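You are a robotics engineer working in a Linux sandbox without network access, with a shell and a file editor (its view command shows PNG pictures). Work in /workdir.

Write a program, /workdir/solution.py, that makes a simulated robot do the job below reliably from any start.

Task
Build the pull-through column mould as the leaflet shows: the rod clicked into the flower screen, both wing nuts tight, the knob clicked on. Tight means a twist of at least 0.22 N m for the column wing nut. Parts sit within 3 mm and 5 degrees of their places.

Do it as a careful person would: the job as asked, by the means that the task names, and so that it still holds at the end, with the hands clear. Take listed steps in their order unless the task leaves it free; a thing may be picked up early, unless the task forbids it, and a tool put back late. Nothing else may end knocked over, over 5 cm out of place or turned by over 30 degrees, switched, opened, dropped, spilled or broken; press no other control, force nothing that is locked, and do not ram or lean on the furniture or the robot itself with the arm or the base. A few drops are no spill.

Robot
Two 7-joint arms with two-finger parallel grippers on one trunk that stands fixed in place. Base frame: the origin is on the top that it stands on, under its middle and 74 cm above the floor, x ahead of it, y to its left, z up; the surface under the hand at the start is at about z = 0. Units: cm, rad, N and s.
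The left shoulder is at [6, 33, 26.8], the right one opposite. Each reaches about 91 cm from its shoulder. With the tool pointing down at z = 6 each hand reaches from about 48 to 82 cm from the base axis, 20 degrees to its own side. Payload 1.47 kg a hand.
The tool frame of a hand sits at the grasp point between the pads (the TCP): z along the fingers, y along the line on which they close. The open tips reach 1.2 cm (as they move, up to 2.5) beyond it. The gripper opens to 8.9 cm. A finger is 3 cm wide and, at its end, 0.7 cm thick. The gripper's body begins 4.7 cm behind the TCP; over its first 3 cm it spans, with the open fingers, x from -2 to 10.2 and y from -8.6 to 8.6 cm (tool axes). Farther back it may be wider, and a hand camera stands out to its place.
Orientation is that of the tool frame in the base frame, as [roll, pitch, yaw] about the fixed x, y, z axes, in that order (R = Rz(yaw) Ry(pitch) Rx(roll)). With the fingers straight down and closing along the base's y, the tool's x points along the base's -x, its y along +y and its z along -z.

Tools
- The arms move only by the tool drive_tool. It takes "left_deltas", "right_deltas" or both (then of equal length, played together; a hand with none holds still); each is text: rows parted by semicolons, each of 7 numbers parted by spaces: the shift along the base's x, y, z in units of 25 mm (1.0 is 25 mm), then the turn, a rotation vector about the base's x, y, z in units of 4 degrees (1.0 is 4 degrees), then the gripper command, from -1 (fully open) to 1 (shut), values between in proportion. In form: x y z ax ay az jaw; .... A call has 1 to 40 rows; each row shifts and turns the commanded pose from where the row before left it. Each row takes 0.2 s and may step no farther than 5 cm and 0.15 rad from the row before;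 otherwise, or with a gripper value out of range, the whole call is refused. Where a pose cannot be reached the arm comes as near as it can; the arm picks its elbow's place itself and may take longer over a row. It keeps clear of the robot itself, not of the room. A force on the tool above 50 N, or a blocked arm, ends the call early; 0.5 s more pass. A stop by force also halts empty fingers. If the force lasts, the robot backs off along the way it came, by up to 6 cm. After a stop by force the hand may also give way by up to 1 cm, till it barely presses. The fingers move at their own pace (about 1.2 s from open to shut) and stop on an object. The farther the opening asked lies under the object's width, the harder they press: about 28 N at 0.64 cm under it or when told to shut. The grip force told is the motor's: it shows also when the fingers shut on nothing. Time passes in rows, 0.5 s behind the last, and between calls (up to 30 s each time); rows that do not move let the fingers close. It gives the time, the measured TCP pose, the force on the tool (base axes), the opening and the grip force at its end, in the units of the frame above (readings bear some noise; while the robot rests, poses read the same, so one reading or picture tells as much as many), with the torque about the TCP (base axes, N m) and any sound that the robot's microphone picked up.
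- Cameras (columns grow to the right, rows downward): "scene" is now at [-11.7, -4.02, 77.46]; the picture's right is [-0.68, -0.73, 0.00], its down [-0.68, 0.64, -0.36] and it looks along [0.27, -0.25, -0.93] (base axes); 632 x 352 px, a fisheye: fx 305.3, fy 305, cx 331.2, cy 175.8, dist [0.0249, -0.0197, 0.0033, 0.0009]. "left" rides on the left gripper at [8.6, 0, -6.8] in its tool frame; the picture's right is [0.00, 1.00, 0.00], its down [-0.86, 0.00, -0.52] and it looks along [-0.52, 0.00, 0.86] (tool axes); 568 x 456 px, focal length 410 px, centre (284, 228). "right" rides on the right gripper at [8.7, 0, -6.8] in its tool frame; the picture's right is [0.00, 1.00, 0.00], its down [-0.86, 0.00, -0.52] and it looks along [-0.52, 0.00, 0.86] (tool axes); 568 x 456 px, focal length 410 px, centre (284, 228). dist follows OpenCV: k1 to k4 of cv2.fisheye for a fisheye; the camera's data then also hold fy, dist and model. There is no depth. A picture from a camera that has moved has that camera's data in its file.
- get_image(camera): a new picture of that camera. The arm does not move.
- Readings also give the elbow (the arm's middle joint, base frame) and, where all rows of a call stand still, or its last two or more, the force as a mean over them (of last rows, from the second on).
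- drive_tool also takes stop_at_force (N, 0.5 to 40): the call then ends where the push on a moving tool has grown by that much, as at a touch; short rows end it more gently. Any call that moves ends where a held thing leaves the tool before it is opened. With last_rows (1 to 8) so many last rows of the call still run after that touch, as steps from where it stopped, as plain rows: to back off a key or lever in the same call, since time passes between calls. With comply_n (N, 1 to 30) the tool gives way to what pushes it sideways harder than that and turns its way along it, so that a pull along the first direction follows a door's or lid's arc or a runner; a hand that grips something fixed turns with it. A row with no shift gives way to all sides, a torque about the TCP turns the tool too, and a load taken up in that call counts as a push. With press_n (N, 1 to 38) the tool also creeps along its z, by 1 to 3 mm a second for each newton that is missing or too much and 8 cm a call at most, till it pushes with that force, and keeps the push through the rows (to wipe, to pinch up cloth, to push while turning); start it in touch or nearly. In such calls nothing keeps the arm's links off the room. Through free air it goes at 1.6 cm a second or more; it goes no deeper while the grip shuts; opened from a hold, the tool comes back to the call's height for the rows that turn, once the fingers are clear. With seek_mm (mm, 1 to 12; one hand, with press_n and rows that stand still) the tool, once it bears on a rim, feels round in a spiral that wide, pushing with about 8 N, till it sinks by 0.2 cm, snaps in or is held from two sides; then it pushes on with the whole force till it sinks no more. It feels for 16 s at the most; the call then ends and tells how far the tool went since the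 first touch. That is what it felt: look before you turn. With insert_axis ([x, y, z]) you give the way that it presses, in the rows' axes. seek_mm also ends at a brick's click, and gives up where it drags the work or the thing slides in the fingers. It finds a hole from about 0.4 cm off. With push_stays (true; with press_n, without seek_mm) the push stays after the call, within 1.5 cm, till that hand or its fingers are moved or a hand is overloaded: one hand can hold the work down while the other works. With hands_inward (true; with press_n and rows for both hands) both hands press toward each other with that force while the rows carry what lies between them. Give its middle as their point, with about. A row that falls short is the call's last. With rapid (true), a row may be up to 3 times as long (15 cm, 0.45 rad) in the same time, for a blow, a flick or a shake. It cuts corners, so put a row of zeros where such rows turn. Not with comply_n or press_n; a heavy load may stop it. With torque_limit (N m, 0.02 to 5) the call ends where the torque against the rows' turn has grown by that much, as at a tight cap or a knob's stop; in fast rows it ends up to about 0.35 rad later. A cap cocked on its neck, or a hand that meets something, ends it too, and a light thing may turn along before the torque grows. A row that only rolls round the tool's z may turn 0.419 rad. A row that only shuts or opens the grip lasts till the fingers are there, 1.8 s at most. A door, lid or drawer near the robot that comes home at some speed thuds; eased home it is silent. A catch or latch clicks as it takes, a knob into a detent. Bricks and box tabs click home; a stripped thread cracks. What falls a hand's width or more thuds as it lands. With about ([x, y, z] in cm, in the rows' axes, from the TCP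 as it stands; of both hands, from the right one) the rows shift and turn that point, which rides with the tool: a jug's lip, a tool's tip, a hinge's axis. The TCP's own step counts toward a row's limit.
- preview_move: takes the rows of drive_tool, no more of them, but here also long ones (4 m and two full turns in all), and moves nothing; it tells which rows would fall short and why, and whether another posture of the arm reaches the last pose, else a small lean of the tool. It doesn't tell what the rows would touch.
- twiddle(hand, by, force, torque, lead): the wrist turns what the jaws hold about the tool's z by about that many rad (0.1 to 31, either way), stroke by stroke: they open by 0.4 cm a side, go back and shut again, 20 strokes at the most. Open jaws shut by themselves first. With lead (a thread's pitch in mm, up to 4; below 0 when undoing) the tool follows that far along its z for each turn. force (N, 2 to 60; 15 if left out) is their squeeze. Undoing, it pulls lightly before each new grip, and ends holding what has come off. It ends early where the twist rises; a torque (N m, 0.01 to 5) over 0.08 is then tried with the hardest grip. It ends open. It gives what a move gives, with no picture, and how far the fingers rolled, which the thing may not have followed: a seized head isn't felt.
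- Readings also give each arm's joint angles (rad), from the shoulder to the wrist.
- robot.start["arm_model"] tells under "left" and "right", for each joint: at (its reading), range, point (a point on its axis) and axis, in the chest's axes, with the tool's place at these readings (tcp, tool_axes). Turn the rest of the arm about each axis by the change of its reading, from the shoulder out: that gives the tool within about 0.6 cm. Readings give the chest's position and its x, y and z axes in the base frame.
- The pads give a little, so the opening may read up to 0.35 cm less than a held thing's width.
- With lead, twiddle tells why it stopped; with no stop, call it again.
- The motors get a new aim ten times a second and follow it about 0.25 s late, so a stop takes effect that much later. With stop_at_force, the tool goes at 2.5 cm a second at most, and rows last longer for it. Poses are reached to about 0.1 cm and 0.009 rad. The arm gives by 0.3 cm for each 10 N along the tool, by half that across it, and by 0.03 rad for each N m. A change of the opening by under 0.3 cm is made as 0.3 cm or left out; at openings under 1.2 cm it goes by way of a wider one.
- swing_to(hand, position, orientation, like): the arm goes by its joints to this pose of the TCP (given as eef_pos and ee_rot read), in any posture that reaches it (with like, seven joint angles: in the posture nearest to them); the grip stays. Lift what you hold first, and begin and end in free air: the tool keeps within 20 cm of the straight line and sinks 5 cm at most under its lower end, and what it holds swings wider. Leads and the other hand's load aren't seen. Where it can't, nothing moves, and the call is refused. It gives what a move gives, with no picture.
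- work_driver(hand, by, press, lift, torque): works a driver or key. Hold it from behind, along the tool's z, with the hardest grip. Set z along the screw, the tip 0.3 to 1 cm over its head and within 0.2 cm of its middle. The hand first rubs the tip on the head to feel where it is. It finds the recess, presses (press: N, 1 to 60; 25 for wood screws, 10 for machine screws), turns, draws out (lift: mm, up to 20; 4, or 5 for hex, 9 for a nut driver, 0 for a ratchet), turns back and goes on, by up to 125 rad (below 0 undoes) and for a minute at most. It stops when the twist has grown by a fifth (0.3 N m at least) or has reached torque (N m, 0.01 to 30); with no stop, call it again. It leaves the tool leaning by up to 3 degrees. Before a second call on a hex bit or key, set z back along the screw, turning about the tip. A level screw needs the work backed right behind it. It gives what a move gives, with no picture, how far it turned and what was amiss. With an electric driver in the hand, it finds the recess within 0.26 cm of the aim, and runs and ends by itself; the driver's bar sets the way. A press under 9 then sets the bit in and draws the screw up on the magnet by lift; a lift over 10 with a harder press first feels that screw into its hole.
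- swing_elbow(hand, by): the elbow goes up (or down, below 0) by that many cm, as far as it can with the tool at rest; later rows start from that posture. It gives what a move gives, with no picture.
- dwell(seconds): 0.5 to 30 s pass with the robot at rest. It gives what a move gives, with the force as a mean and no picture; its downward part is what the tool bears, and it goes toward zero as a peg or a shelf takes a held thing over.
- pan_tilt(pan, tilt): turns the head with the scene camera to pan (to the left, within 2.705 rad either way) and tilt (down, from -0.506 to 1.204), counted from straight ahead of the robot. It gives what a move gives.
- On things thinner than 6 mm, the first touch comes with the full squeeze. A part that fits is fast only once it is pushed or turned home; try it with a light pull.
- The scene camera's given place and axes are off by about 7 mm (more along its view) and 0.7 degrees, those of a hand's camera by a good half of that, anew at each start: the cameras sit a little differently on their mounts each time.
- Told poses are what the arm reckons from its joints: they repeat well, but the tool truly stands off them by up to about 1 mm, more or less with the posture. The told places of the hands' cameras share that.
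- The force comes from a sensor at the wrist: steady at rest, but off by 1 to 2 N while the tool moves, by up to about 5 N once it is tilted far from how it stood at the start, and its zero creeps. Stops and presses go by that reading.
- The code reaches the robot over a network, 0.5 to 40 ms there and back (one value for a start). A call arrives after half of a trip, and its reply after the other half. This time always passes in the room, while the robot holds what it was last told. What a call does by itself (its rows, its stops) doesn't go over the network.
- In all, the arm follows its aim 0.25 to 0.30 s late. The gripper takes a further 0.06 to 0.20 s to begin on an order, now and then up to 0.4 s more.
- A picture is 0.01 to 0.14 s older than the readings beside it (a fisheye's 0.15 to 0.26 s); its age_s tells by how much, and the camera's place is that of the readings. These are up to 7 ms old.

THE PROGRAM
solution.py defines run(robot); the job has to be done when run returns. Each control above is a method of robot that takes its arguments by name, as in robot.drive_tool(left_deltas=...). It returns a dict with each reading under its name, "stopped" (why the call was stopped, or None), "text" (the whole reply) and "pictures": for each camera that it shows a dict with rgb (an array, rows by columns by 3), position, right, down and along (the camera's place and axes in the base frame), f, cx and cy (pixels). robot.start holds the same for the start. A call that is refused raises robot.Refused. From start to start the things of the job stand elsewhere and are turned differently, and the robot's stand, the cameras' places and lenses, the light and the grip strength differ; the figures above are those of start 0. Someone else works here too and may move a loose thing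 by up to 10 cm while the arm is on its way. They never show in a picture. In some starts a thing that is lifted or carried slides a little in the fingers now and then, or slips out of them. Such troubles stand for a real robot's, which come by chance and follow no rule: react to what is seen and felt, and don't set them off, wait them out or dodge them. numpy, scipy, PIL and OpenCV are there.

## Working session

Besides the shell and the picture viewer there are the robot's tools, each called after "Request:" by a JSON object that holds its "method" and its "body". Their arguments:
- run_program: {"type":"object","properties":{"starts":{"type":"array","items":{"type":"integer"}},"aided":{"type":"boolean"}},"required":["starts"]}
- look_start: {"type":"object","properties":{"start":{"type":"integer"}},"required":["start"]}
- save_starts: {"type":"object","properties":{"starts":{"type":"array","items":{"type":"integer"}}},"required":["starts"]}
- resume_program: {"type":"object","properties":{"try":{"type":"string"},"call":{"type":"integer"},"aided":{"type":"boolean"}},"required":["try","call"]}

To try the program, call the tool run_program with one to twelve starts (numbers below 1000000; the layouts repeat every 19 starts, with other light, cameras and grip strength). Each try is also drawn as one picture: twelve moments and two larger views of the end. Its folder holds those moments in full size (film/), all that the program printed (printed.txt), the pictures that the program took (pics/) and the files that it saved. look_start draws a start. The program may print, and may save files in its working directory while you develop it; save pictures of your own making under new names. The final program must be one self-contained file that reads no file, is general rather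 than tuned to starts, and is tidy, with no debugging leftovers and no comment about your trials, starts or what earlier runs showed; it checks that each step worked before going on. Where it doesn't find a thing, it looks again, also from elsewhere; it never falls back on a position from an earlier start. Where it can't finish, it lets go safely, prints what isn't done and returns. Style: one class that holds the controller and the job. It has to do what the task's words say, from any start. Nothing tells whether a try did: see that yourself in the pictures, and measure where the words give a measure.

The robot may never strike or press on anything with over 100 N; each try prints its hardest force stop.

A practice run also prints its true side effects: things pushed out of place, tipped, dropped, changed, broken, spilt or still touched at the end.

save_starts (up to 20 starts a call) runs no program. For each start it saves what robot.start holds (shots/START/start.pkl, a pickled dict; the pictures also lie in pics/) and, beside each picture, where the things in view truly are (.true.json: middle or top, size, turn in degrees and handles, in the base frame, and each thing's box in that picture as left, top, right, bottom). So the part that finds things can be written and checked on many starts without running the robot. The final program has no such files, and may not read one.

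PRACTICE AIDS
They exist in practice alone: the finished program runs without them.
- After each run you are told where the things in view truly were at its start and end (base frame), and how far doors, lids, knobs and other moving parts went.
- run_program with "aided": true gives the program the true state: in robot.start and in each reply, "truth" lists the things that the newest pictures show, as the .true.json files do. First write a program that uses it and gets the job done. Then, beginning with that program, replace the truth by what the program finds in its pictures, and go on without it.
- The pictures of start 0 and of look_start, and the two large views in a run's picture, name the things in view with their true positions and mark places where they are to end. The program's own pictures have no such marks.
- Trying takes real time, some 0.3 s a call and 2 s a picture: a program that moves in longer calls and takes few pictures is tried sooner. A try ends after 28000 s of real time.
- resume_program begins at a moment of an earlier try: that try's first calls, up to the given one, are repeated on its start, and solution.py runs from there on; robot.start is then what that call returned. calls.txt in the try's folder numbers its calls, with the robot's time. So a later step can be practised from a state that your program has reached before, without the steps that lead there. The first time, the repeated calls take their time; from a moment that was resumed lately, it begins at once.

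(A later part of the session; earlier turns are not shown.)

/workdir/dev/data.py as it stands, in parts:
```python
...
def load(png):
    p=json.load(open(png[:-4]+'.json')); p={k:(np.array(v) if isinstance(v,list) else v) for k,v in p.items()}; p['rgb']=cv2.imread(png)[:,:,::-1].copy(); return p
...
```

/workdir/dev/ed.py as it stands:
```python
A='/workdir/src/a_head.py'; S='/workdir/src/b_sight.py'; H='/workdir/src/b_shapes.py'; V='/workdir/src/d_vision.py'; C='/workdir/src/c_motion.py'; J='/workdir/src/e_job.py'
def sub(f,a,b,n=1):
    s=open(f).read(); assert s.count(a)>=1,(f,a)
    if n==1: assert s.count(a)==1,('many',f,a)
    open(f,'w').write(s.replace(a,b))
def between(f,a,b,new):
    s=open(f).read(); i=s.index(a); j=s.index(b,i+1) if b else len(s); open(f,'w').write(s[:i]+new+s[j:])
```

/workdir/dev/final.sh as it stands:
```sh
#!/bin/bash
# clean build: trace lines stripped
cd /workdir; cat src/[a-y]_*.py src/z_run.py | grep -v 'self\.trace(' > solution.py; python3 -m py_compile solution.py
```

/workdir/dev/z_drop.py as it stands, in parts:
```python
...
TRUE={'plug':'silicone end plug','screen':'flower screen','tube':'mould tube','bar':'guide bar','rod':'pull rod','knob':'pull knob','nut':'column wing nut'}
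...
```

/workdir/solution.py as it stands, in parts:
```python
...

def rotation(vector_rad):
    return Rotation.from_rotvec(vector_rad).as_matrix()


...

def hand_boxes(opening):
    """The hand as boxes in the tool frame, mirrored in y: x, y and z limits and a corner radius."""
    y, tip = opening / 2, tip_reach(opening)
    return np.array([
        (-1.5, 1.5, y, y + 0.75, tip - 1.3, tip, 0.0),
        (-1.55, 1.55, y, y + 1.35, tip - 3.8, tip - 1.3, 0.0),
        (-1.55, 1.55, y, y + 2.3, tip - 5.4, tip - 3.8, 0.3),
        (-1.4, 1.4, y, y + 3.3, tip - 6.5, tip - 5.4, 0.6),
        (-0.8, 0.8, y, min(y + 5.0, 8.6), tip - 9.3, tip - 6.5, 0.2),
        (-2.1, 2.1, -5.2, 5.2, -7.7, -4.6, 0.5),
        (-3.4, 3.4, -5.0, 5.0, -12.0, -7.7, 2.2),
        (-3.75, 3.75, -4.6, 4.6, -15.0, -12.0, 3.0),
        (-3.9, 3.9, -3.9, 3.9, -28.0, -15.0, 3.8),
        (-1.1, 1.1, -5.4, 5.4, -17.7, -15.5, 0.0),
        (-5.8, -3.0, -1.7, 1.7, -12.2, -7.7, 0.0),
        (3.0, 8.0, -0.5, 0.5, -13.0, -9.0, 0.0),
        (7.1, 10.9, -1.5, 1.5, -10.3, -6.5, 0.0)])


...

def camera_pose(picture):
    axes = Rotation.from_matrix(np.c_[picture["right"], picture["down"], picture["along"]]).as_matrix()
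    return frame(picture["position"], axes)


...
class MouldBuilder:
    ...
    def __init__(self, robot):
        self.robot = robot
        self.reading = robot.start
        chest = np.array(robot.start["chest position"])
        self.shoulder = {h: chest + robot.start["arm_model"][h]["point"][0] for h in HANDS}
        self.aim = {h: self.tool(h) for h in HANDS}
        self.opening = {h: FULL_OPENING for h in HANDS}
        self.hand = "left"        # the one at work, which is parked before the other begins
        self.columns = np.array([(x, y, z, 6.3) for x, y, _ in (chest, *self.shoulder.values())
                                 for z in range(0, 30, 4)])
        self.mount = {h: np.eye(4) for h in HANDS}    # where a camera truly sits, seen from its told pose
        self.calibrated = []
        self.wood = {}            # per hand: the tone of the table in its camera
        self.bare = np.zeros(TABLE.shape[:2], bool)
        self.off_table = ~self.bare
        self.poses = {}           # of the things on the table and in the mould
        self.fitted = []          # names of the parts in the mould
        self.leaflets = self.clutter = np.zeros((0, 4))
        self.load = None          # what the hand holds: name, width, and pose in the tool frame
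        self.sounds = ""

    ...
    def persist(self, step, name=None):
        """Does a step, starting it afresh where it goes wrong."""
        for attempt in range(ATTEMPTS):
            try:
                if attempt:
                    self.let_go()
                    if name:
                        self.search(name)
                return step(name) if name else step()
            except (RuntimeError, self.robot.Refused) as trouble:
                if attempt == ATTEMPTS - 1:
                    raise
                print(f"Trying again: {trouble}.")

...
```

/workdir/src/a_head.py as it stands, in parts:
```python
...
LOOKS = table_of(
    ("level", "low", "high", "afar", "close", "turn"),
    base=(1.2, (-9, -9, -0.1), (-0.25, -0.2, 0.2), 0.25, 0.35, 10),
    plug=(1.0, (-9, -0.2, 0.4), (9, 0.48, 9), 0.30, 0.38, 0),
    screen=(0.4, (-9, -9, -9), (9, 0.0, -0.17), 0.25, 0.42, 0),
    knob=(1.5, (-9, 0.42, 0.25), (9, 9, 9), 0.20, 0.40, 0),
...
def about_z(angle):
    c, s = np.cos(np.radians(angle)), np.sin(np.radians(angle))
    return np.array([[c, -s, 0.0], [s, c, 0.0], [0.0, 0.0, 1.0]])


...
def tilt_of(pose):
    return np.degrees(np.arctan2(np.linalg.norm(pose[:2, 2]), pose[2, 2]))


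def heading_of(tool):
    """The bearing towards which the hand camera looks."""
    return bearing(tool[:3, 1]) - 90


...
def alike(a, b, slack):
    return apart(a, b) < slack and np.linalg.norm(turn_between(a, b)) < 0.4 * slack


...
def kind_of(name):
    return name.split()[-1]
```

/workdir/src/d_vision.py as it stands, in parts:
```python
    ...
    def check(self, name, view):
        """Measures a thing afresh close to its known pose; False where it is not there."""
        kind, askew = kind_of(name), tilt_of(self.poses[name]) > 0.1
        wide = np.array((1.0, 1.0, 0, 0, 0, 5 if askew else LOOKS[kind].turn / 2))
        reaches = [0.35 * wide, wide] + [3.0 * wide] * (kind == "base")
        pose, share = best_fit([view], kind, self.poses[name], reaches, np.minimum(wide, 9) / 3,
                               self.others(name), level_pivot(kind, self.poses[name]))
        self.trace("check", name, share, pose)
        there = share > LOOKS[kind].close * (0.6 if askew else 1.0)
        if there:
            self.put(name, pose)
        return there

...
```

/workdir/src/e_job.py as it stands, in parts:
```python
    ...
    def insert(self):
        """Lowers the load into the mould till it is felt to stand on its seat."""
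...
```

View /workdir/dev/m.png

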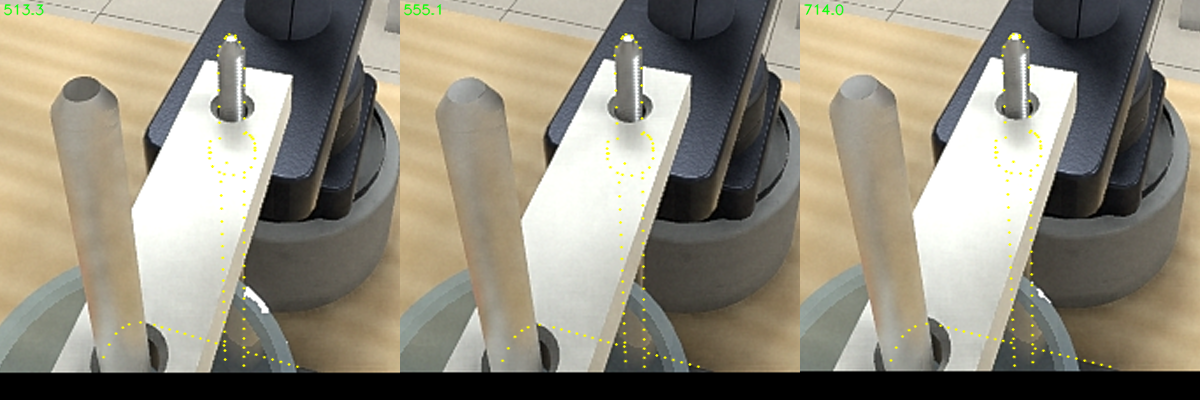

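```bash
cd /workdir/dev; cat > t57.py <<'E'
# lowest scores per (trace, kind): t57.py PREFIXES
import pickle,numpy as np,sys,glob,collections
sys.path.insert(0,'/workdir')
D=collections.defaultdict(list)
for r in sorted(sum([glob.glob(f'/workdir/runs/{p}*') for p in sys.argv[1:]],[])):
    steps=pickle.load(open(f'{r}/log.pkl','rb'))[1]; n=r.split('start')[-1]
    for s in steps:
        for t in s.get('trace',[]):
            if t[0] in('check','held','find','examine','calibrate'):
                seat=t[0]=='check' and t[3][2,3]>1.2 and t[3][2,2]>.9
                D[t[0]+'-seat'*int(seat)+'-load'*(t[1]=='base' and bool(s['load'])),t[1].split()[-1]].append((round(float(t[2]),2),n,round(s['t'])))
            if t[0]=='gap': D['gap',t[1].split()[-1]].append((-round(float(t[2]),2),n,round(s['t'])))
for k in sorted(D):
    v=sorted(D[k]); print(*k,len(v),'med',v[len(v)//2][0],' '.join(f'{a}@{n}/{t}' for a,n,t in v[:7]))
E
python3 t57.py 041 042 046
```

```text
calibrate base 102 med 0.8 0.66@132/936 0.66@48/316 0.66@48/316 0.68@103/269 0.68@132/936 0.7@103/269 0.7@105/326
check bar 80 med 0.76 0.13@109/253 0.52@44/269 0.59@129/286 0.61@106/237 0.66@128/238 0.66@128/242 0.66@135/234
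check base 144 med 0.7 0.29@16/738 0.29@44/744 0.36@16/740 0.4@110/738 0.4@44/746 0.42@48/846 0.45@110/765
check knob 80 med 0.7 0.01@108/693 0.02@45/742 0.43@106/737 0.56@132/950 0.59@49/779 0.6@132/945 0.6@44/756
check nut 167 med 0.65 0.01@42/678 0.01@56/474 0.29@48/347 0.47@42/640 0.49@48/324 0.5@103/335 0.5@135/478
check plug 77 med 0.74 0.01@111/78 0.01@130/74 0.03@129/81 0.03@70/73 0.05@107/86 0.49@128/82 0.52@69/86
check rest 72 med 0.75 0.67@16/244 0.68@103/158 0.68@134/202 0.68@135/148 0.69@130/189 0.69@49/249 0.7@108/155
check rod 72 med 0.82 0.57@56/152 0.64@11/161 0.65@44/176 0.68@106/155 0.74@125/158 0.75@107/215 0.76@42/178
check screen 75 med 0.81 0.01@133/167 0.01@16/116 0.01@49/121 0.6@44/139 0.68@129/170 0.69@56/117 0.71@133/232
check tube 78 med 0.53 0.37@104/291 0.46@103/202 0.46@104/299 0.46@107/257 0.46@135/194 0.46@44/219 0.47@111/238
check-load base 590 med 0.75 0.25@132/513 0.32@132/716 0.32@135/246 0.33@132/555 0.34@132/598 0.34@56/550 0.35@107/311
check-seat bar 36 med 0.79 0.41@126/283 0.68@44/296 0.68@69/265 0.69@107/323 0.69@135/260 0.7@102/267 0.72@110/269
check-seat knob 36 med 0.76 0.69@107/767 0.69@42/991 0.69@44/780 0.72@109/811 0.72@130/756 0.72@69/729 0.73@103/795
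check-seat nut 146 med 0.63 0.48@103/358 0.52@42/754 0.52@42/758 0.52@49/604 0.53@127/420 0.53@131/532 0.54@101/521
check-seat plug 36 med 0.61 0.43@69/112 0.48@103/113 0.52@108/113 0.53@131/112 0.53@48/107 0.54@107/172 0.55@101/122
check-seat rod 36 med 0.78 0.43@134/232 0.57@103/190 0.64@42/204 0.65@104/184 0.66@109/195 0.66@56/178 0.67@47/194
check-seat screen 36 med 0.79 0.64@131/149 0.67@107/209 0.68@135/142 0.69@48/144 0.71@102/149 0.72@126/150 0.72@133/254
check-seat tube 36 med 0.75 0.65@135/221 0.67@103/230 0.68@69/225 0.7@102/228 0.7@108/240 0.7@130/264 0.71@101/245
examine bar 3 med 0.74 0.71@16/446 0.74@109/291 0.74@16/388
examine knob 5 med 0.77 0.72@108/729 0.76@106/802 0.77@45/775 0.8@127/861 0.84@106/712
examine nut 4 med 0.56 0.46@56/518 0.54@132/687 0.56@42/713 0.58@48/399
examine plug 5 med 0.78 0.77@130/105 0.78@107/122 0.78@129/114 0.8@111/112 0.81@70/109
examine screen 3 med 0.79 0.79@16/185 0.79@49/200 0.83@133/214
examine tube 3 med 0.51 0.47@104/272 0.51@104/356 0.54@127/278
find bar 39 med 0.62 0.5@111/63 0.5@130/60 0.5@16/63 0.56@101/68 0.56@44/66 0.56@56/62 0.58@125/63
find base 36 med 0.69 0.53@44/35 0.64@107/38 0.64@108/36 0.64@56/36 0.65@103/37 0.65@126/38 0.65@130/35
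find knob 41 med 0.51 0.35@106/688 0.39@103/67 0.4@48/65 0.42@124/65 0.42@130/60 0.43@107/69 0.44@108/703
find nut 76 med 0.35 0.25@69/66 0.26@103/67 0.27@135/62 0.27@42/61 0.27@47/64 0.28@103/67 0.28@104/61
find plug 41 med 0.72 0.63@126/65 0.65@130/60 0.68@103/67 0.68@107/69 0.69@108/64 0.69@111/63 0.69@135/62
find rest 36 med 0.49 0.41@102/62 0.44@107/69 0.44@135/62 0.45@103/67 0.45@108/64 0.45@130/60 0.45@45/61
find screen 39 med 0.65 0.59@107/69 0.6@16/125 0.61@103/67 0.61@56/62 0.61@69/66 0.62@126/65 0.62@130/60
find tube 39 med 0.41 0.32@103/67 0.34@107/69 0.34@135/62 0.34@44/66 0.35@131/64 0.35@134/64 0.35@69/66
find-load base 16 med 0.18 0.0@132/537 0.0@132/542 0.0@132/578 0.0@132/584 0.0@132/620 0.0@132/625 0.0@56/572
gap bar 40 med -0.02 -3.05@126/264 -2.97@126/265 -2.84@126/276 -0.13@100/269 -0.12@130/301 -0.09@134/334 -0.07@56/266
gap knob 37 med 0.02 -0.06@132/970 -0.06@49/796 -0.03@106/756 -0.03@56/843 -0.01@104/898 -0.01@111/737 -0.01@125/700
gap nut 84 med -0.01 -1.01@128/485 -0.96@128/300 -0.93@111/534 -0.86@70/582 -0.82@106/490 -0.07@126/317 -0.07@126/522
gap plug 36 med 0.02 -0.2@56/99 -0.11@69/107 -0.1@111/148 -0.1@124/102 -0.1@70/145 -0.07@127/104 -0.06@130/140
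gap rod 36 med 0.0 -0.45@42/196 -0.41@101/191 -0.32@44/196 -0.08@128/177 -0.07@11/180 -0.06@56/170 -0.04@102/178
gap screen 40 med 0.06 -0.59@42/154 -0.59@42/155 -0.54@42/145 -0.54@42/146 -0.17@42/163 -0.12@128/146 -0.12@47/146
gap tube 63 med -0.05 -2.09@128/219 -2.08@128/220 -2.06@126/225 -2.05@109/231 -2.05@126/223 -2.04@109/233 -2.01@108/224
held bar 111 med 0.67 0.45@128/245 0.47@102/252 0.48@107/308 0.48@107/311 0.49@69/250 0.51@128/250 0.52@135/246
held knob 109 med 0.76 0.57@49/783 0.59@132/954 0.59@132/963 0.6@132/960 0.62@56/836 0.66@109/798 0.67@49/788
held nut 224 med 0.65 0.51@56/550 0.53@103/343 0.53@44/314 0.53@56/285 0.53@56/594 0.54@130/533 0.54@135/492
held plug 108 med 0.64 0.42@56/96 0.47@56/89 0.5@110/89 0.51@103/97 0.53@44/96 0.54@106/85 0.54@131/88
held rod 108 med 0.68 0.44@49/258 0.47@107/224 0.48@44/189 0.5@103/175 0.51@56/164 0.52@103/172 0.53@107/233
held screen 110 med 0.74 0.56@16/217 0.6@135/130 0.61@135/136 0.62@135/126 0.63@102/130 0.64@133/248 0.65@107/203
held tube 115 med 0.57 0.46@134/258 0.48@108/212 0.48@135/204 0.49@130/243 0.49@46/207 0.49@56/203 0.5@108/206
```

```bash
cd /workdir/dev; python3 - <<'E'
from ed import *
sub(V,'''        there = share > LOOKS[kind].close * (0.6 if askew else 1.0)
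''','''        half_hidden = self.load and alike(pose, self.poses[name], 0.5)
        there = share > LOOKS[kind].close * (0.6 if askew or half_hidden else 1.0)
''')
E
cat > t58.py <<'E'
from v1 import *
for r in sorted(sum([glob.glob(f'/workdir/runs/{p}*') for p in sys.argv[2:]],[])):
    steps=pickle.load(open(f'{r}/log.pkl','rb'))[1]; out=[]; k=sys.argv[1]
    for i,s in enumerate(steps):
        for t in s.get('trace',[]):
            if t[0]=='held' and kind_of(t[1])==k: held=t[3]; hs=s
            if t[0]=='gap' and kind_of(t[1])==k:
                o=[o for o in s['truth'] if o['name']==TRUE[k]]; b=[o for o in s['truth'] if o['name']==TRUE['base']]; p=[o for o in s['truth'] if o['name']==TRUE['screen']]
                if not(o and b and p): continue
                R=about_z(-heading_of(s['tool']))[:2,:2]
                d=R@np.subtract(o[0]['centre'],b[0]['centre'])[:2]; e=R@np.subtract(p[0]['centre'],b[0]['centre'])[:2]
                out.append(f"{t[2]:.1f}(t{o[0]['tilt']}/{tilt_of(held):.0f} d{d[0]:.1f},{d[1]:.1f} s{e[0]:.1f},{e[1]:.1f})")
    if len(out)>1: print(r.split('/')[-1],*out[::2])
E
python3 t58.py tube 041 042 046;  python3 t58.py bar 041 042 046; python3 t58.py screen 041 042 046
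```

```text
041_start16 1.7(t0/0 d-0.0,0.1 s0.0,0.0)
041_start45 1.8(t0/0 d-0.1,0.1 s0.0,0.0)
041_start46 1.9(t1/0 d0.0,0.0 s0.1,-0.1) 0.8(t0/0 d0.1,-0.0 s0.1,-0.1)
041_start47 1.7(t0/0 d0.0,0.1 s0.0,0.0)
042_start102 1.7(t0/0 d-0.1,-0.1 s0.0,0.0)
042_start104 0.1(t0/0 d19.6,3.1 s-0.1,-0.0)
042_start106 1.6(t0/0 d-0.1,-0.2 s-0.1,0.0)
042_start108 2.0(t0/0 d-0.1,0.0 s0.0,0.1) 0.0(t1/1 d0.0,0.0 s0.1,-0.0)
042_start109 2.0(t0/0 d-0.1,-0.2 s0.0,0.0) 0.0(t1/1 d-0.0,-0.1 s0.0,0.0)
042_start110 1.6(t0/1 d0.0,0.0 s0.1,-0.1)
046_start125 1.6(t0/0 d-0.1,0.0 s0.0,0.0)
046_start126 2.1(t0/0 d-0.1,0.1 s0.0,0.0) 0.0(t0/0 d0.1,0.1 s0.1,0.1)
046_start128 2.1(t0/0 d-0.2,-0.3 s0.0,0.0) -0.0(t0/0 d-0.0,-0.1 s0.0,0.0)
046_start129 1.5(t0/0 d-0.0,0.1 s0.0,-0.1)
046_start130 1.7(t0/0 d0.0,0.0 s0.0,0.1)
046_start131 2.0(t0/0 d-0.0,-0.1 s0.0,0.1) 0.9(t1/1 d0.1,-0.0 s0.0,0.1)
046_start132 2.0(t0/0 d0.0,0.0 s0.0,-0.1) 0.0(t0/0 d0.0,-0.1 s0.0,-0.1)
046_start134 1.7(t0/0 d0.0,0.0 s0.0,0.0)
041_start46 -0.0(t0/0 d-19.1,-6.9 s0.1,-0.1)
046_start126 3.1(t0/0 d0.1,0.2 s0.1,0.1) 2.8(t0/3 d0.1,0.2 s0.1,0.1)
041_start42 0.5(t0/0 d-0.1,0.0 s-0.1,0.0) 0.6(t0/0 d0.1,0.1 s0.1,0.1) 0.2(t0/0 d-0.1,0.0 s-0.1,0.0)
```

```bash
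cd /workdir/dev; python3 - <<'E'
from ed import *
sub(J,"except (RuntimeError, self.robot.Refused) as trouble:","except self.troubles as trouble:",0)
sub(C,'''        self.reading = robot.start
''','''        self.troubles = (RuntimeError, ValueError, robot.Refused)
        self.reading = robot.start
''')
bar=lambda t:"# "+"-"*70+" "+t+"\n\n"
sub(A,"def rotation(vector_rad):",bar("poses")+"def rotation(vector_rad):")
sub(A,"def hand_boxes(opening):",bar("shapes of the hand and the parts")+"def hand_boxes(opening):")
sub(S,"def camera_pose(picture):",bar("measuring in pictures")+"def camera_pose(picture):")
E
./final.sh; cd ..; grep -n "^# ---" -B2 -A2 solution.py | head -30; grep -n "trace\|print(" solution.py; grep -n "^class" -B4 solution.py; tail -8 solution.py; cp -r src /tmp/src_047
```

```text
85-
86-
87:# ---------------------------------------------------------------------- poses
88-
89-def rotation(vector_rad):
--
180-
181-
182:# ---------------------------------------------------------------------- shapes of the hand and the parts
183-
184-def hand_boxes(opening):
--
389-
390-
391:# ---------------------------------------------------------------------- measuring in pictures
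392-
393-def camera_pose(picture):
616:def footprint(balls):
1051:        self.off_table = wide | beyond | footprint(np.vstack([self.columns, self.leaflets]))
1058:        taken = self.off_table | footprint(bodies[bodies[:, 2] < 4.0])
1390:        free = self.bare & ~self.off_table & ~footprint(self.obstacles())
1619:                print(f"Trying again: {trouble}.")
1629:            print("The mould is built.")
1631:            print(f"Stopped: {trouble}. Not done: {', '.join(to_do)}.")
1635:            print(f"The hand is not clear: {trouble}.")
700-    step = ndimage.correlate1d(tones[:, 1], -np.sign(np.arange(-15, 16)) / 15)
701-    return pose @ frame((0, 0, heights[step.argmax()] - ROD_BRASS)) if step.max() > 0.3 else pose
702-
703-
704:class MouldBuilder:
        try:
            self.let_go()
        except self.troubles as trouble:
            print(f"The hand is not clear: {trouble}.")


def run(robot):
    MouldBuilder(robot).build()
```

Request:
{"method": "run_program", "body": {"starts": [136,137,138,139,140,141,142,143,144,145,146,147]}}

```text
start 136: the program ran to its end; ended at 957 s after 696 calls; force stops 0; side effects: none; picture: runs/047_start136/film.png
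truly, at the start (base frame, cm): column mould base middle [31.8, -7.7, 8.5], turned -12.0 degrees; silicone end plug middle [28.1, 7.3, 1.0], turned 78.0 degrees; flower screen middle [36.9, 3.4, 1.1], turned -78.0 degrees; mould tube middle [32.8, 17.4, 6.0], turned 138.0 degrees; guide bar middle [34.3, -28.2, 0.6], turned 32.0 degrees; pull rod middle [45.9, 2.4, 9.0], turned -100.0 degrees; pull knob middle [45.2, -12.1, 1.4], turned 97.0 degrees; column wing nut middle [43.7, -20.0, 1.0], turned 19.0 degrees; rod rest middle [45.9, 2.4, 1.8], turned -100.0 degrees; column mould leaflet middle [61.3, -7.9, 13.3], turned -89.0 degrees; letter i block middle [29.8, 26.5, 1.2], turned -90.0 degrees; letter k block middle [23.3, 26.5, 1.2], turned 90.0 degrees; letter e block middle [29.8, 32.0, 1.2], turned -90.0 degrees; letter o block middle [23.3, 32.0, 1.2], turned -90.0 degrees
truly, at the end (base frame, cm): column mould base middle [31.9, -8.2, 8.5], turned -17.0 degrees; silicone end plug middle [31.9, -8.2, 2.4], turned -10.0 degrees; flower screen middle [31.9, -8.2, 4.2], turned -170.0 degrees; mould tube middle [32.0, -8.2, 7.8], turned 61.0 degrees; guide bar middle [31.9, -8.2, 14.4], turned -17.0 degrees; pull rod middle [31.9, -8.2, 12.3], turned -101.0 degrees; pull knob middle [31.9, -8.2, 20.8], turned 61.0 degrees; column wing nut middle [37.7, -9.9, 16.0], turned -51.0 degrees; column wing nut middle [26.2, -6.5, 16.0], turned -37.0 degrees; rod rest middle [45.9, 2.4, 1.8], turned -100.0 degrees; column mould leaflet middle [61.3, -7.9, 13.3], turned -89.0 degrees
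Trying again: the knob slipped out of the fingers.
The mould is built.

start 137: the program ran to its end; ended at 1235 s after 919 calls; force stops 0; side effects: none; picture: runs/047_start137/film.png
truly, at the start (base frame, cm): column mould base middle [13.1, -14.5, 8.5], turned 170.0 degrees; silicone end plug middle [32.7, 6.2, 1.0], turned -44.0 degrees; flower screen middle [38.8, -18.8, 1.1], turned -66.0 degrees; mould tube middle [18.0, 12.1, 6.0], turned 114.0 degrees; guide bar middle [37.3, -38.6, 0.6], turned -165.0 degrees; pull rod middle [32.9, -3.1, 9.0], turned -114.0 degrees; column wing nut middle [33.1, -28.3, 1.0], turned 115.0 degrees; column mould leaflet middle [58.6, -12.0, 13.3], turned -92.0 degrees; rod rest middle [32.9, -3.1, 1.8], turned -114.0 degrees; letter i block middle [24.8, 21.5, 1.2], turned -90.0 degrees
truly, at the end (base frame, cm): column mould base middle [13.1, -14.5, 8.5], turned 170.0 degrees; silicone end plug middle [13.1, -14.6, 2.4], turned -83.0 degrees; mould tube middle [13.0, -14.6, 7.8], turned 23.0 degrees; guide bar middle [13.1, -14.6, 14.4], turned 170.0 degrees; pull rod middle [13.0, -14.6, 12.3], turned -94.0 degrees; pull knob middle [20.1, -28.7, 1.3], turned -138.0 degrees; column wing nut middle [19.0, -15.6, 16.0], turned 39.0 degrees; column wing nut middle [7.2, -13.4, 16.0], turned 156.0 degrees; rod rest middle [32.9, -3.1, 1.8], turned -114.0 degrees; column mould leaflet middle [58.6, -12.0, 13.3], turned -92.0 degrees
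Trying again: the screen is not seen on its seat.
Trying again: the knob slipped out of the fingers.
Trying again: the left hand cannot be lifted clear.
Trying again: the left hand cannot be lifted clear.
Trying again: the left hand cannot be lifted clear.
Trying again: the left hand cannot be lifted clear.
Trying again: the left hand cannot be lifted clear.
Stopped: the left hand cannot be lifted clear. Not done: knob.

start 138: the program ran to its end; ended at 731 s after 558 calls; force stops 0; side effects: none; picture: runs/047_start138/film.png
truly, at the start (base frame, cm): column mould base middle [39.9, -26.8, 8.5], turned 3.0 degrees; silicone end plug middle [22.5, 0.1, 1.0], turned 57.0 degrees; flower screen middle [39.7, -14.7, 1.1], turned 140.0 degrees; mould tube middle [40.8, 9.3, 6.0], turned 36.0 degrees; guide bar middle [17.0, -16.7, 0.6], turned 141.0 degrees; pull rod middle [37.8, -0.5, 9.0], turned -76.0 degrees; pull knob middle [44.0, -37.4, 1.4], turned -139.0 degrees; column wing nut middle [50.3, -11.8, 1.0], turned 150.0 degrees; column wing nut middle [32.8, -38.9, 1.0], turned 23.0 degrees; rod rest middle [37.8, -0.5, 1.8], turned -76.0 degrees; column mould leaflet middle [64.9, -22.1, 13.3], turned -90.0 degrees; letter i block middle [29.8, 21.5, 1.2], turned -90.0 degrees; letter k block middle [23.3, 21.5, 1.2], turned 90.0 degrees; letter e block middle [29.8, 27.0, 1.2], turned -90.0 degrees
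truly, at the end (base frame, cm): column mould base middle [39.9, -26.8, 8.5], turned 0.0 degrees; silicone end plug middle [39.9, -26.8, 2.4], turned 28.0 degrees; flower screen middle [39.8, -26.8, 4.2], turned 140.0 degrees; mould tube middle [39.8, -26.8, 7.8], turned -8.0 degrees; guide bar middle [39.8, -26.8, 14.4], turned 180.0 degrees; pull rod middle [39.8, -26.8, 12.3], turned -107.0 degrees; pull knob middle [39.8, -26.8, 20.8], turned -95.0 degrees; column wing nut middle [45.9, -26.8, 16.0], turned -79.0 degrees; column wing nut middle [33.9, -26.8, 16.0], turned -64.0 degrees; column mould leaflet middle [64.9, -22.1, 13.3], turned -90.0 degrees
The mould is built.

start 139: the program ran to its end; ended at 773 s after 589 calls; force stops 0; side effects: none; picture: runs/047_start139/film.png
truly, at the start (base frame, cm): column mould base middle [26.5, -33.4, 8.5], turned 174.0 degrees; silicone end plug middle [12.1, -16.0, 1.0], turned 86.0 degrees; flower screen middle [33.9, 2.4, 1.1], turned 98.0 degrees; mould tube middle [24.1, 1.6, 6.0], turned -114.0 degrees; pull rod middle [37.2, -6.9, 9.0], turned -126.0 degrees; pull knob middle [39.5, -39.3, 1.4], turned 133.0 degrees; column wing nut middle [37.9, -22.7, 1.0], turned 35.0 degrees; column wing nut middle [26.1, -10.8, 1.0], turned -98.0 degrees; rod rest middle [37.2, -6.9, 1.8], turned -126.0 degrees; letter i block middle [24.8, 11.5, 1.2], turned -90.0 degrees; column mould leaflet middle [58.2, -30.3, 13.3], turned -87.0 degrees; letter k block middle [18.3, 11.5, 1.2], turned 90.0 degrees; letter e block middle [24.8, 17.0, 1.2], turned -90.0 degrees; letter o block middle [18.3, 17.0, 1.2], turned -90.0 degrees; soap stamp leaflet middle [51.7, 28.5, 13.3], turned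 -90.0 degrees
truly, at the end (base frame, cm): column mould base middle [24.8, -37.2, 8.5], turned 129.0 degrees; silicone end plug middle [24.8, -37.2, 2.4], turned 51.0 degrees; flower screen middle [24.8, -37.2, 4.2], turned -28.0 degrees; mould tube middle [24.9, -37.2, 7.8], turned -132.0 degrees; guide bar middle [24.8, -37.2, 14.4], turned 129.0 degrees; pull rod middle [24.8, -37.2, 12.3], turned 142.0 degrees; pull knob middle [24.8, -37.2, 20.8], turned 157.0 degrees; column wing nut middle [28.5, -41.9, 16.0], turned -103.0 degrees; column wing nut middle [21.0, -32.5, 16.0], turned 27.0 degrees; blender stand base middle [31.8, 89.8, 1.5], turned -90.0 degrees; stand blender shaft middle [21.8, 110.0, 9.0], turned -90.0 degrees; column mould leaflet middle [58.2, -30.3, 13.3], turned -87.0 degrees
The mould is built.

start 140: the program ran to its end; ended at 743 s after 563 calls; force stops 0; side effects: none; picture: runs/047_start140/film.png
truly, at the start (base frame, cm): column mould base middle [40.3, -19.6, 8.5], turned 38.0 degrees; silicone end plug middle [16.4, -7.9, 1.0], turned 84.0 degrees; flower screen middle [43.9, 7.5, 1.1], turned -50.0 degrees; mould tube middle [34.5, -2.4, 6.0], turned -20.0 degrees; guide bar middle [24.1, -38.1, 0.6], turned -31.0 degrees; pull rod middle [42.6, -5.6, 9.0], turned -91.0 degrees; pull knob middle [34.1, -33.4, 1.4], turned 84.0 degrees; column wing nut middle [45.6, -34.8, 1.0], turned 149.0 degrees; rod rest middle [42.6, -5.6, 1.8], turned -91.0 degrees; column mould leaflet middle [64.3, -17.9, 13.3], turned -90.0 degrees; letter i block middle [29.8, 16.5, 1.2], turned -90.0 degrees; letter e block middle [29.8, 22.0, 1.2], turned -90.0 degrees; letter k block middle [23.3, 16.5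, 1.2], turned 90.0 degrees; soap stamp leaflet middle [56.7, 33.5, 13.3], turned -90.0 degrees; letter o block middle [23.3, 22.0, 1.2], turned -90.0 degrees
truly, at the end (base frame, cm): column mould base middle [40.5, -19.8, 8.5], turned 33.0 degrees; silicone end plug middle [40.5, -19.8, 2.4], turned 71.0 degrees; flower screen middle [40.4, -19.8, 4.2], turned -127.0 degrees; mould tube middle [40.5, -19.8, 7.8], turned -44.0 degrees; guide bar middle [40.5, -19.8, 14.4], turned 33.0 degrees; pull rod middle [40.4, -19.8, 12.3], turned -105.0 degrees; pull knob middle [40.4, -19.8, 20.8], turned 101.0 degrees; column wing nut middle [35.5, -23.1, 16.0], turned 119.0 degrees; column wing nut middle [45.5, -16.5, 16.0], turned 117.0 degrees; column mould leaflet middle [64.3, -17.9, 13.3], turned -90.0 degrees; rod rest middle [42.6, -5.6, 1.8], turned -91.0 degrees; holder arm middle [35.3, 73.3, 0.7], turned 180.0 degrees; blender stand base middle [36.8, 94.7, 1.5], turned -90.0 degrees
Trying again: the plug slipped out of the fingers.
The mould is built.

start 141: the program ran to its end; ended at 826 s after 628 calls; force stops 0; side effects: none; picture: runs/047_start141/film.png
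truly, at the start (base frame, cm): column mould base middle [34.0, -26.9, 8.5], turned -108.0 degrees; silicone end plug middle [9.8, -11.2, 1.0], turned 79.0 degrees; flower screen middle [13.7, -25.2, 1.1], turned -65.0 degrees; mould tube middle [30.2, 3.7, 6.0], turned 36.0 degrees; guide bar middle [46.1, -37.6, 0.6], turned 98.0 degrees; pull rod middle [42.7, -10.4, 9.0], turned -97.0 degrees; pull knob middle [16.5, -17.6, 1.4], turned 12.0 degrees; column wing nut middle [23.1, -31.5, 1.0], turned -96.0 degrees; rod rest middle [42.7, -10.4, 1.8], turned -97.0 degrees; column mould leaflet middle [59.8, -25.2, 13.3], turned -91.0 degrees; soap stamp leaflet middle [51.7, 28.5, 13.3], turned -90.0 degrees; letter e block middle [24.8, 17.0, 1.2], turned -90.0 degrees; letter k block middle [18.3, 11.5, 1.2], turned 90.0 degrees
truly, at the end (base frame, cm): column mould base middle [33.6, -26.9, 8.5], turned -113.0 degrees; silicone end plug middle [33.6, -26.9, 2.4], turned 44.0 degrees; flower screen middle [33.5, -26.9, 4.2], turned -130.0 degrees; mould tube middle [33.6, -26.9, 7.8], turned 28.0 degrees; guide bar middle [33.5, -26.9, 14.4], turned -113.0 degrees; pull rod middle [33.5, -26.9, 12.3], turned -124.0 degrees; pull knob middle [33.5, -26.9, 20.8], turned -41.0 degrees; column wing nut middle [35.9, -21.4, 16.0], turned 126.0 degrees; column wing nut middle [31.2, -32.4, 16.0], turned -70.0 degrees; column mould leaflet middle [59.8, -25.2, 13.3], turned -91.0 degrees; blender stand base middle [31.8, 89.7, 1.5], turned -90.0 degrees; rod rest middle [42.7, -10.4, 1.8], turned -97.0 degrees; stand blender shaft middle [21.8, 110.0, 9.0], turned -90.0 degrees
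The mould is built.

start 142: the program ran to its end; ended at 788 s after 583 calls; force stops 0; side effects: none; picture: runs/047_start142/film.png
truly, at the start (base frame, cm): column mould base middle [19.9, -8.6, 8.5], turned -100.0 degrees; silicone end plug middle [35.4, -21.9, 1.0], turned -57.0 degrees; flower screen middle [44.9, -29.6, 1.1], turned -70.0 degrees; mould tube middle [36.8, 15.3, 6.0], turned 87.0 degrees; guide bar middle [29.5, -30.4, 0.6], turned -172.0 degrees; pull rod middle [45.1, 0.5, 9.0], turned -103.0 degrees; pull knob middle [46.4, -11.6, 1.4], turned 79.0 degrees; column wing nut middle [16.0, -28.3, 1.0], turned -67.0 degrees; column wing nut middle [44.8, -5.2, 1.0], turned -16.0 degrees; rod rest middle [45.1, 0.5, 1.8], turned -103.0 degrees; column mould leaflet middle [63.8, -13.0, 13.3], turned -89.0 degrees; letter k block middle [23.3, 26.5, 1.2], turned 90.0 degrees; letter e block middle [29.8, 32.0, 1.2], turned -90.0 degrees; letter o block middle [23.3, 32.0, 1.2], turned -90.0 degrees
truly, at the end (base frame, cm): column mould base middle [19.9, -8.7, 8.5], turned -103.0 degrees; silicone end plug middle [19.9, -8.7, 2.4], turned 36.0 degrees; flower screen middle [19.9, -8.7, 4.2], turned 37.0 degrees; mould tube middle [19.9, -8.7, 7.8], turned 119.0 degrees; guide bar middle [19.9, -8.7, 14.4], turned -104.0 degrees; pull rod middle [19.9, -8.7, 12.3], turned -86.0 degrees; pull knob middle [19.9, -8.7, 20.8], turned 81.0 degrees; column wing nut middle [18.5, -14.5, 16.0], turned 150.0 degrees; column wing nut middle [21.3, -2.8, 16.0], turned -16.0 degrees; kaolin dose jar middle [36.3, 71.5, 2.8], turned -90.0 degrees
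The mould is built.

start 143: the program ran to its end; ended at 898 s after 680 calls; force stops 0; side effects: none; picture: runs/047_start143/film.png
truly, at the start (base frame, cm): column mould base middle [33.2, -33.9, 8.5], turned -81.0 degrees; silicone end plug middle [25.8, -4.3, 1.0], turned 100.0 degrees; flower screen middle [51.7, -4.6, 1.1], turned -75.0 degrees; mould tube middle [37.9, -16.2, 6.0], turned -31.0 degrees; guide bar middle [13.3, -52.9, 0.6], turned 29.0 degrees; pull rod middle [47.1, -13.6, 9.0], turned -75.0 degrees; pull knob middle [24.8, -50.8, 1.4], turned -24.0 degrees; column wing nut middle [33.5, -53.8, 1.0], turned 0.0 degrees; column wing nut middle [19.8, -33.8, 1.0], turned -173.0 degrees; rod rest middle [47.1, -13.6, 1.8], turned -75.0 degrees; letter i block middle [29.8, 6.5, 1.2], turned -90.0 degrees; letter e block middle [29.8, 12.0, 1.2], turned -90.0 degrees; letter k block middle [23.3, 6.5, 1.2], turned 90.0 degrees; letter o block middle [23.3, 12.0, 1.2], turned -90.0 degrees; soap stamp leaflet middle [56.7, 23.5, 13.3], turned -90.0 degrees; column mould leaflet middle [62.5, -31.8, 13.3], turned -93.0 degrees
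truly, at the end (base frame, cm): column mould base middle [33.0, -34.0, 8.5], turned -85.0 degrees; silicone end plug middle [33.0, -34.0, 2.4], turned -24.0 degrees; flower screen middle [33.0, -33.9, 4.2], turned 96.0 degrees; mould tube middle [33.0, -34.0, 7.8], turned -146.0 degrees; guide bar middle [33.0, -33.9, 14.4], turned 94.0 degrees; pull rod middle [33.0, -33.9, 12.3], turned -115.0 degrees; pull knob middle [33.0, -33.9, 20.8], turned 27.0 degrees; column wing nut middle [33.5, -39.9, 16.0], turned -104.0 degrees; column wing nut middle [32.5, -28.0, 16.0], turned 10.0 degrees; column mould leaflet middle [62.5, -31.8, 13.3], turned -93.0 degrees; rod rest middle [47.1, -13.6, 1.8], turned -75.0 degrees
The mould is built.

start 144: the program ran to its end; ended at 735 s after 555 calls; force stops 0; side effects: none; picture: runs/047_start144/film.png
truly, at the start (base frame, cm): column mould base middle [30.4, -7.0, 8.5], turned 177.0 degrees; silicone end plug middle [28.8, 18.6, 1.0], turned 90.0 degrees; flower screen middle [19.0, 10.9, 1.1], turned -81.0 degrees; mould tube middle [49.2, -9.6, 6.0], turned -78.0 degrees; guide bar middle [30.0, -21.1, 0.6], turned 48.0 degrees; pull rod middle [34.0, 7.7, 9.0], turned -125.0 degrees; pull knob middle [43.2, -28.0, 1.4], turned 73.0 degrees; column wing nut middle [39.8, -21.4, 1.0], turned 51.0 degrees; column wing nut middle [50.2, -20.8, 1.0], turned -64.0 degrees; column mould leaflet middle [64.2, -10.0, 13.3], turned -90.0 degrees; rod rest middle [34.0, 7.7, 1.8], turned -125.0 degrees; letter k block middle [23.3, 26.5, 1.2], turned 90.0 degrees; letter e block middle [29.8, 32.0, 1.2], turned -90.0 degrees
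truly, at the end (base frame, cm): column mould base middle [30.5, -7.6, 8.5], turned 169.0 degrees; silicone end plug middle [30.5, -7.6, 2.4], turned 48.0 degrees; flower screen middle [30.5, -7.6, 4.2], turned 162.0 degrees; mould tube middle [30.6, -7.6, 7.8], turned -102.0 degrees; guide bar middle [30.5, -7.6, 14.4], turned -12.0 degrees; pull rod middle [30.5, -7.6, 12.3], turned -163.0 degrees; pull knob middle [30.5, -7.6, 20.8], turned 106.0 degrees; column wing nut middle [36.4, -8.8, 16.0], turned -44.0 degrees; column wing nut middle [24.7, -6.4, 16.0], turned -27.0 degrees; rod rest middle [34.0, 7.7, 1.8], turned -125.0 degrees; kaolin dose jar middle [36.3, 71.5, 2.8], turned -90.0 degrees; column mould leaflet middle [64.2, -10.0, 13.3], turned -90.0 degrees
The mould is built.

start 145: the program ran to its end; ended at 784 s after 598 calls; force stops 0; side effects: none; picture: runs/047_start145/film.png
truly, at the start (base frame, cm): column mould base middle [37.2, -27.3, 8.5], turned -141.0 degrees; silicone end plug middle [18.6, -14.2, 1.0], turned 10.0 degrees; flower screen middle [20.2, 4.7, 1.1], turned -68.0 degrees; mould tube middle [43.5, -3.4, 6.0], turned 85.0 degrees; guide bar middle [21.8, -28.1, 0.6], turned -78.0 degrees; pull rod middle [33.8, -10.0, 9.0], turned -116.0 degrees; pull knob middle [45.4, -14.9, 1.4], turned 163.0 degrees; column wing nut middle [37.8, -43.8, 1.0], turned 51.0 degrees; rod rest middle [33.8, -10.0, 1.8], turned -116.0 degrees; column mould leaflet middle [64.2, -20.9, 13.3], turned -88.0 degrees; letter e block middle [29.8, 22.0, 1.2], turned -90.0 degrees; letter k block middle [23.3, 16.5, 1.2], turned 90.0 degrees; soap stamp leaflet middle [56.7, 33.5, 13.3], turned -90.0 degrees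; letter o block middle [23.3, 22.0, 1.2], turned -90.0 degrees
truly, at the end (base frame, cm): column mould base middle [37.3, -27.5, 8.5], turned -147.0 degrees; silicone end plug middle [37.2, -27.5, 2.4], turned 13.0 degrees; flower screen middle [37.2, -27.6, 4.2], turned -136.0 degrees; mould tube middle [37.3, -27.5, 7.8], turned 70.0 degrees; guide bar middle [37.2, -27.6, 14.4], turned -146.0 degrees; pull rod middle [37.2, -27.6, 12.3], turned -160.0 degrees; pull knob middle [37.2, -27.6, 20.8], turned 121.0 degrees; column wing nut middle [42.3, -24.3, 16.0], turned -77.0 degrees; column wing nut middle [32.2, -30.8, 16.0], turned -74.0 degrees; column mould leaflet middle [64.2, -20.9, 13.3], turned -88.0 degrees; rod rest middle [33.8, -10.0, 1.8], turned -116.0 degrees; blender stand base middle [36.8, 94.7, 1.5], turned -90.0 degrees
Trying again: the second nut slipped out of the fingers.
The mould is built.

start 146: the program ran to its end; ended at 798 s after 596 calls; force stops 0; side effects: none; picture: runs/047_start146/film.png
truly, at the start (base frame, cm): column mould base middle [34.3, -7.4, 8.5], turned -5.0 degrees; silicone end plug middle [18.1, 1.6, 1.0], turned -73.0 degrees; flower screen middle [33.7, -26.7, 1.1], turned -29.0 degrees; mould tube middle [19.5, 16.2, 6.0], turned 159.0 degrees; guide bar middle [40.3, -22.3, 0.6], turned 91.0 degrees; pull rod middle [38.6, 8.4, 9.0], turned -78.0 degrees; pull knob middle [15.6, -13.1, 1.4], turned -141.0 degrees; column wing nut middle [44.7, -34.8, 1.0], turned 119.0 degrees; column wing nut middle [45.8, -24.6, 1.0], turned -172.0 degrees; column mould leaflet middle [59.2, -10.0, 13.3], turned -90.0 degrees; rod rest middle [38.6, 8.4, 1.8], turned -78.0 degrees
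truly, at the end (base frame, cm): column mould base middle [34.4, -7.8, 8.5], turned -11.0 degrees; silicone end plug middle [34.4, -7.9, 2.4], turned -114.0 degrees; flower screen middle [34.3, -7.8, 4.2], turned -26.0 degrees; mould tube middle [34.3, -7.8, 7.8], turned 73.0 degrees; guide bar middle [34.3, -7.8, 14.4], turned 169.0 degrees; pull rod middle [34.3, -7.8, 12.3], turned -89.0 degrees; pull knob middle [34.3, -7.8, 20.8], turned -130.0 degrees; column wing nut middle [40.3, -9.0, 16.0], turned 135.0 degrees; column wing nut middle [28.5, -6.7, 16.0], turned 150.0 degrees; column mould leaflet middle [59.2, -10.0, 13.3], turned -90.0 degrees; rod rest middle [38.6, 8.4, 1.8], turned -78.0 degrees; oats dose jar middle [39.8, 71.5, 2.8], turned -90.0 degrees
The mould is built.

start 147: the program ran to its end; ended at 718 s after 535 calls; force stops 0; side effects: none; picture: runs/047_start147/film.png
truly, at the start (base frame, cm): column mould base middle [16.7, -8.4, 8.5], turned -153.0 degrees; silicone end plug middle [19.2, 9.8, 1.0], turned 56.0 degrees; flower screen middle [34.6, 12.4, 1.1], turned -66.0 degrees; mould tube middle [35.1, -0.2, 6.0], turned -136.0 degrees; guide bar middle [20.6, -23.3, 0.6], turned 176.0 degrees; pull rod middle [44.2, -3.9, 9.0], turned -78.0 degrees; pull knob middle [39.2, -14.2, 1.4], turned 18.0 degrees; column wing nut middle [24.4, -32.3, 1.0], turned 49.0 degrees; column mould leaflet middle [59.7, -15.1, 13.3], turned -89.0 degrees; rod rest middle [44.2, -3.9, 1.8], turned -78.0 degrees; soap stamp leaflet middle [51.7, 38.5, 13.3], turned -90.0 degrees; letter i block middle [24.8, 21.5, 1.2], turned -90.0 degrees
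truly, at the end (base frame, cm): column mould base middle [16.1, -7.6, 8.5], turned -172.0 degrees; silicone end plug middle [16.1, -7.6, 2.4], turned 19.0 degrees; flower screen middle [16.0, -7.6, 4.2], turned -88.0 degrees; mould tube middle [16.1, -7.6, 7.8], turned 173.0 degrees; guide bar middle [16.1, -7.5, 14.4], turned -172.0 degrees; pull rod middle [16.0, -7.6, 12.3], turned -55.0 degrees; pull knob middle [16.0, -7.6, 20.8], turned 57.0 degrees; column wing nut middle [22.0, -6.8, 16.0], turned -43.0 degrees; column wing nut middle [10.1, -8.4, 16.0], turned -67.0 degrees; blender stand base middle [31.8, 99.8, 1.5], turned -90.0 degrees
The mould is built.
```

```bash
cd /workdir && ls && ls runs | tail -15 && ls runs/047_start137 && cat runs/047_start137/printed.txt && wc -l src/*.py
```

```text
__pycache__
dev
pics
runs
shots
solution.py
src
start0
046_start133
046_start134
046_start135
047_start136
047_start137
047_start138
047_start139
047_start140
047_start141
047_start142
047_start143
047_start144
047_start145
047_start146
047_start147
calls.txt
film
film.png
pics
printed.txt
solution.py
Trying again: the screen is not seen on its seat.
Trying again: the knob slipped out of the fingers.
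Trying again: the left hand cannot be lifted clear.
Trying again: the left hand cannot be lifted clear.
Trying again: the left hand cannot be lifted clear.
Trying again: the left hand cannot be lifted clear.
Trying again: the left hand cannot be lifted clear.
Stopped: the left hand cannot be lifted clear. Not done: knob.
  259 src/a_head.py
  131 src/b_shapes.py
  312 src/b_sight.py
  273 src/c_motion.py
  254 src/d_vision.py
  417 src/e_job.py
    4 src/z_run.py
 1650 total
```

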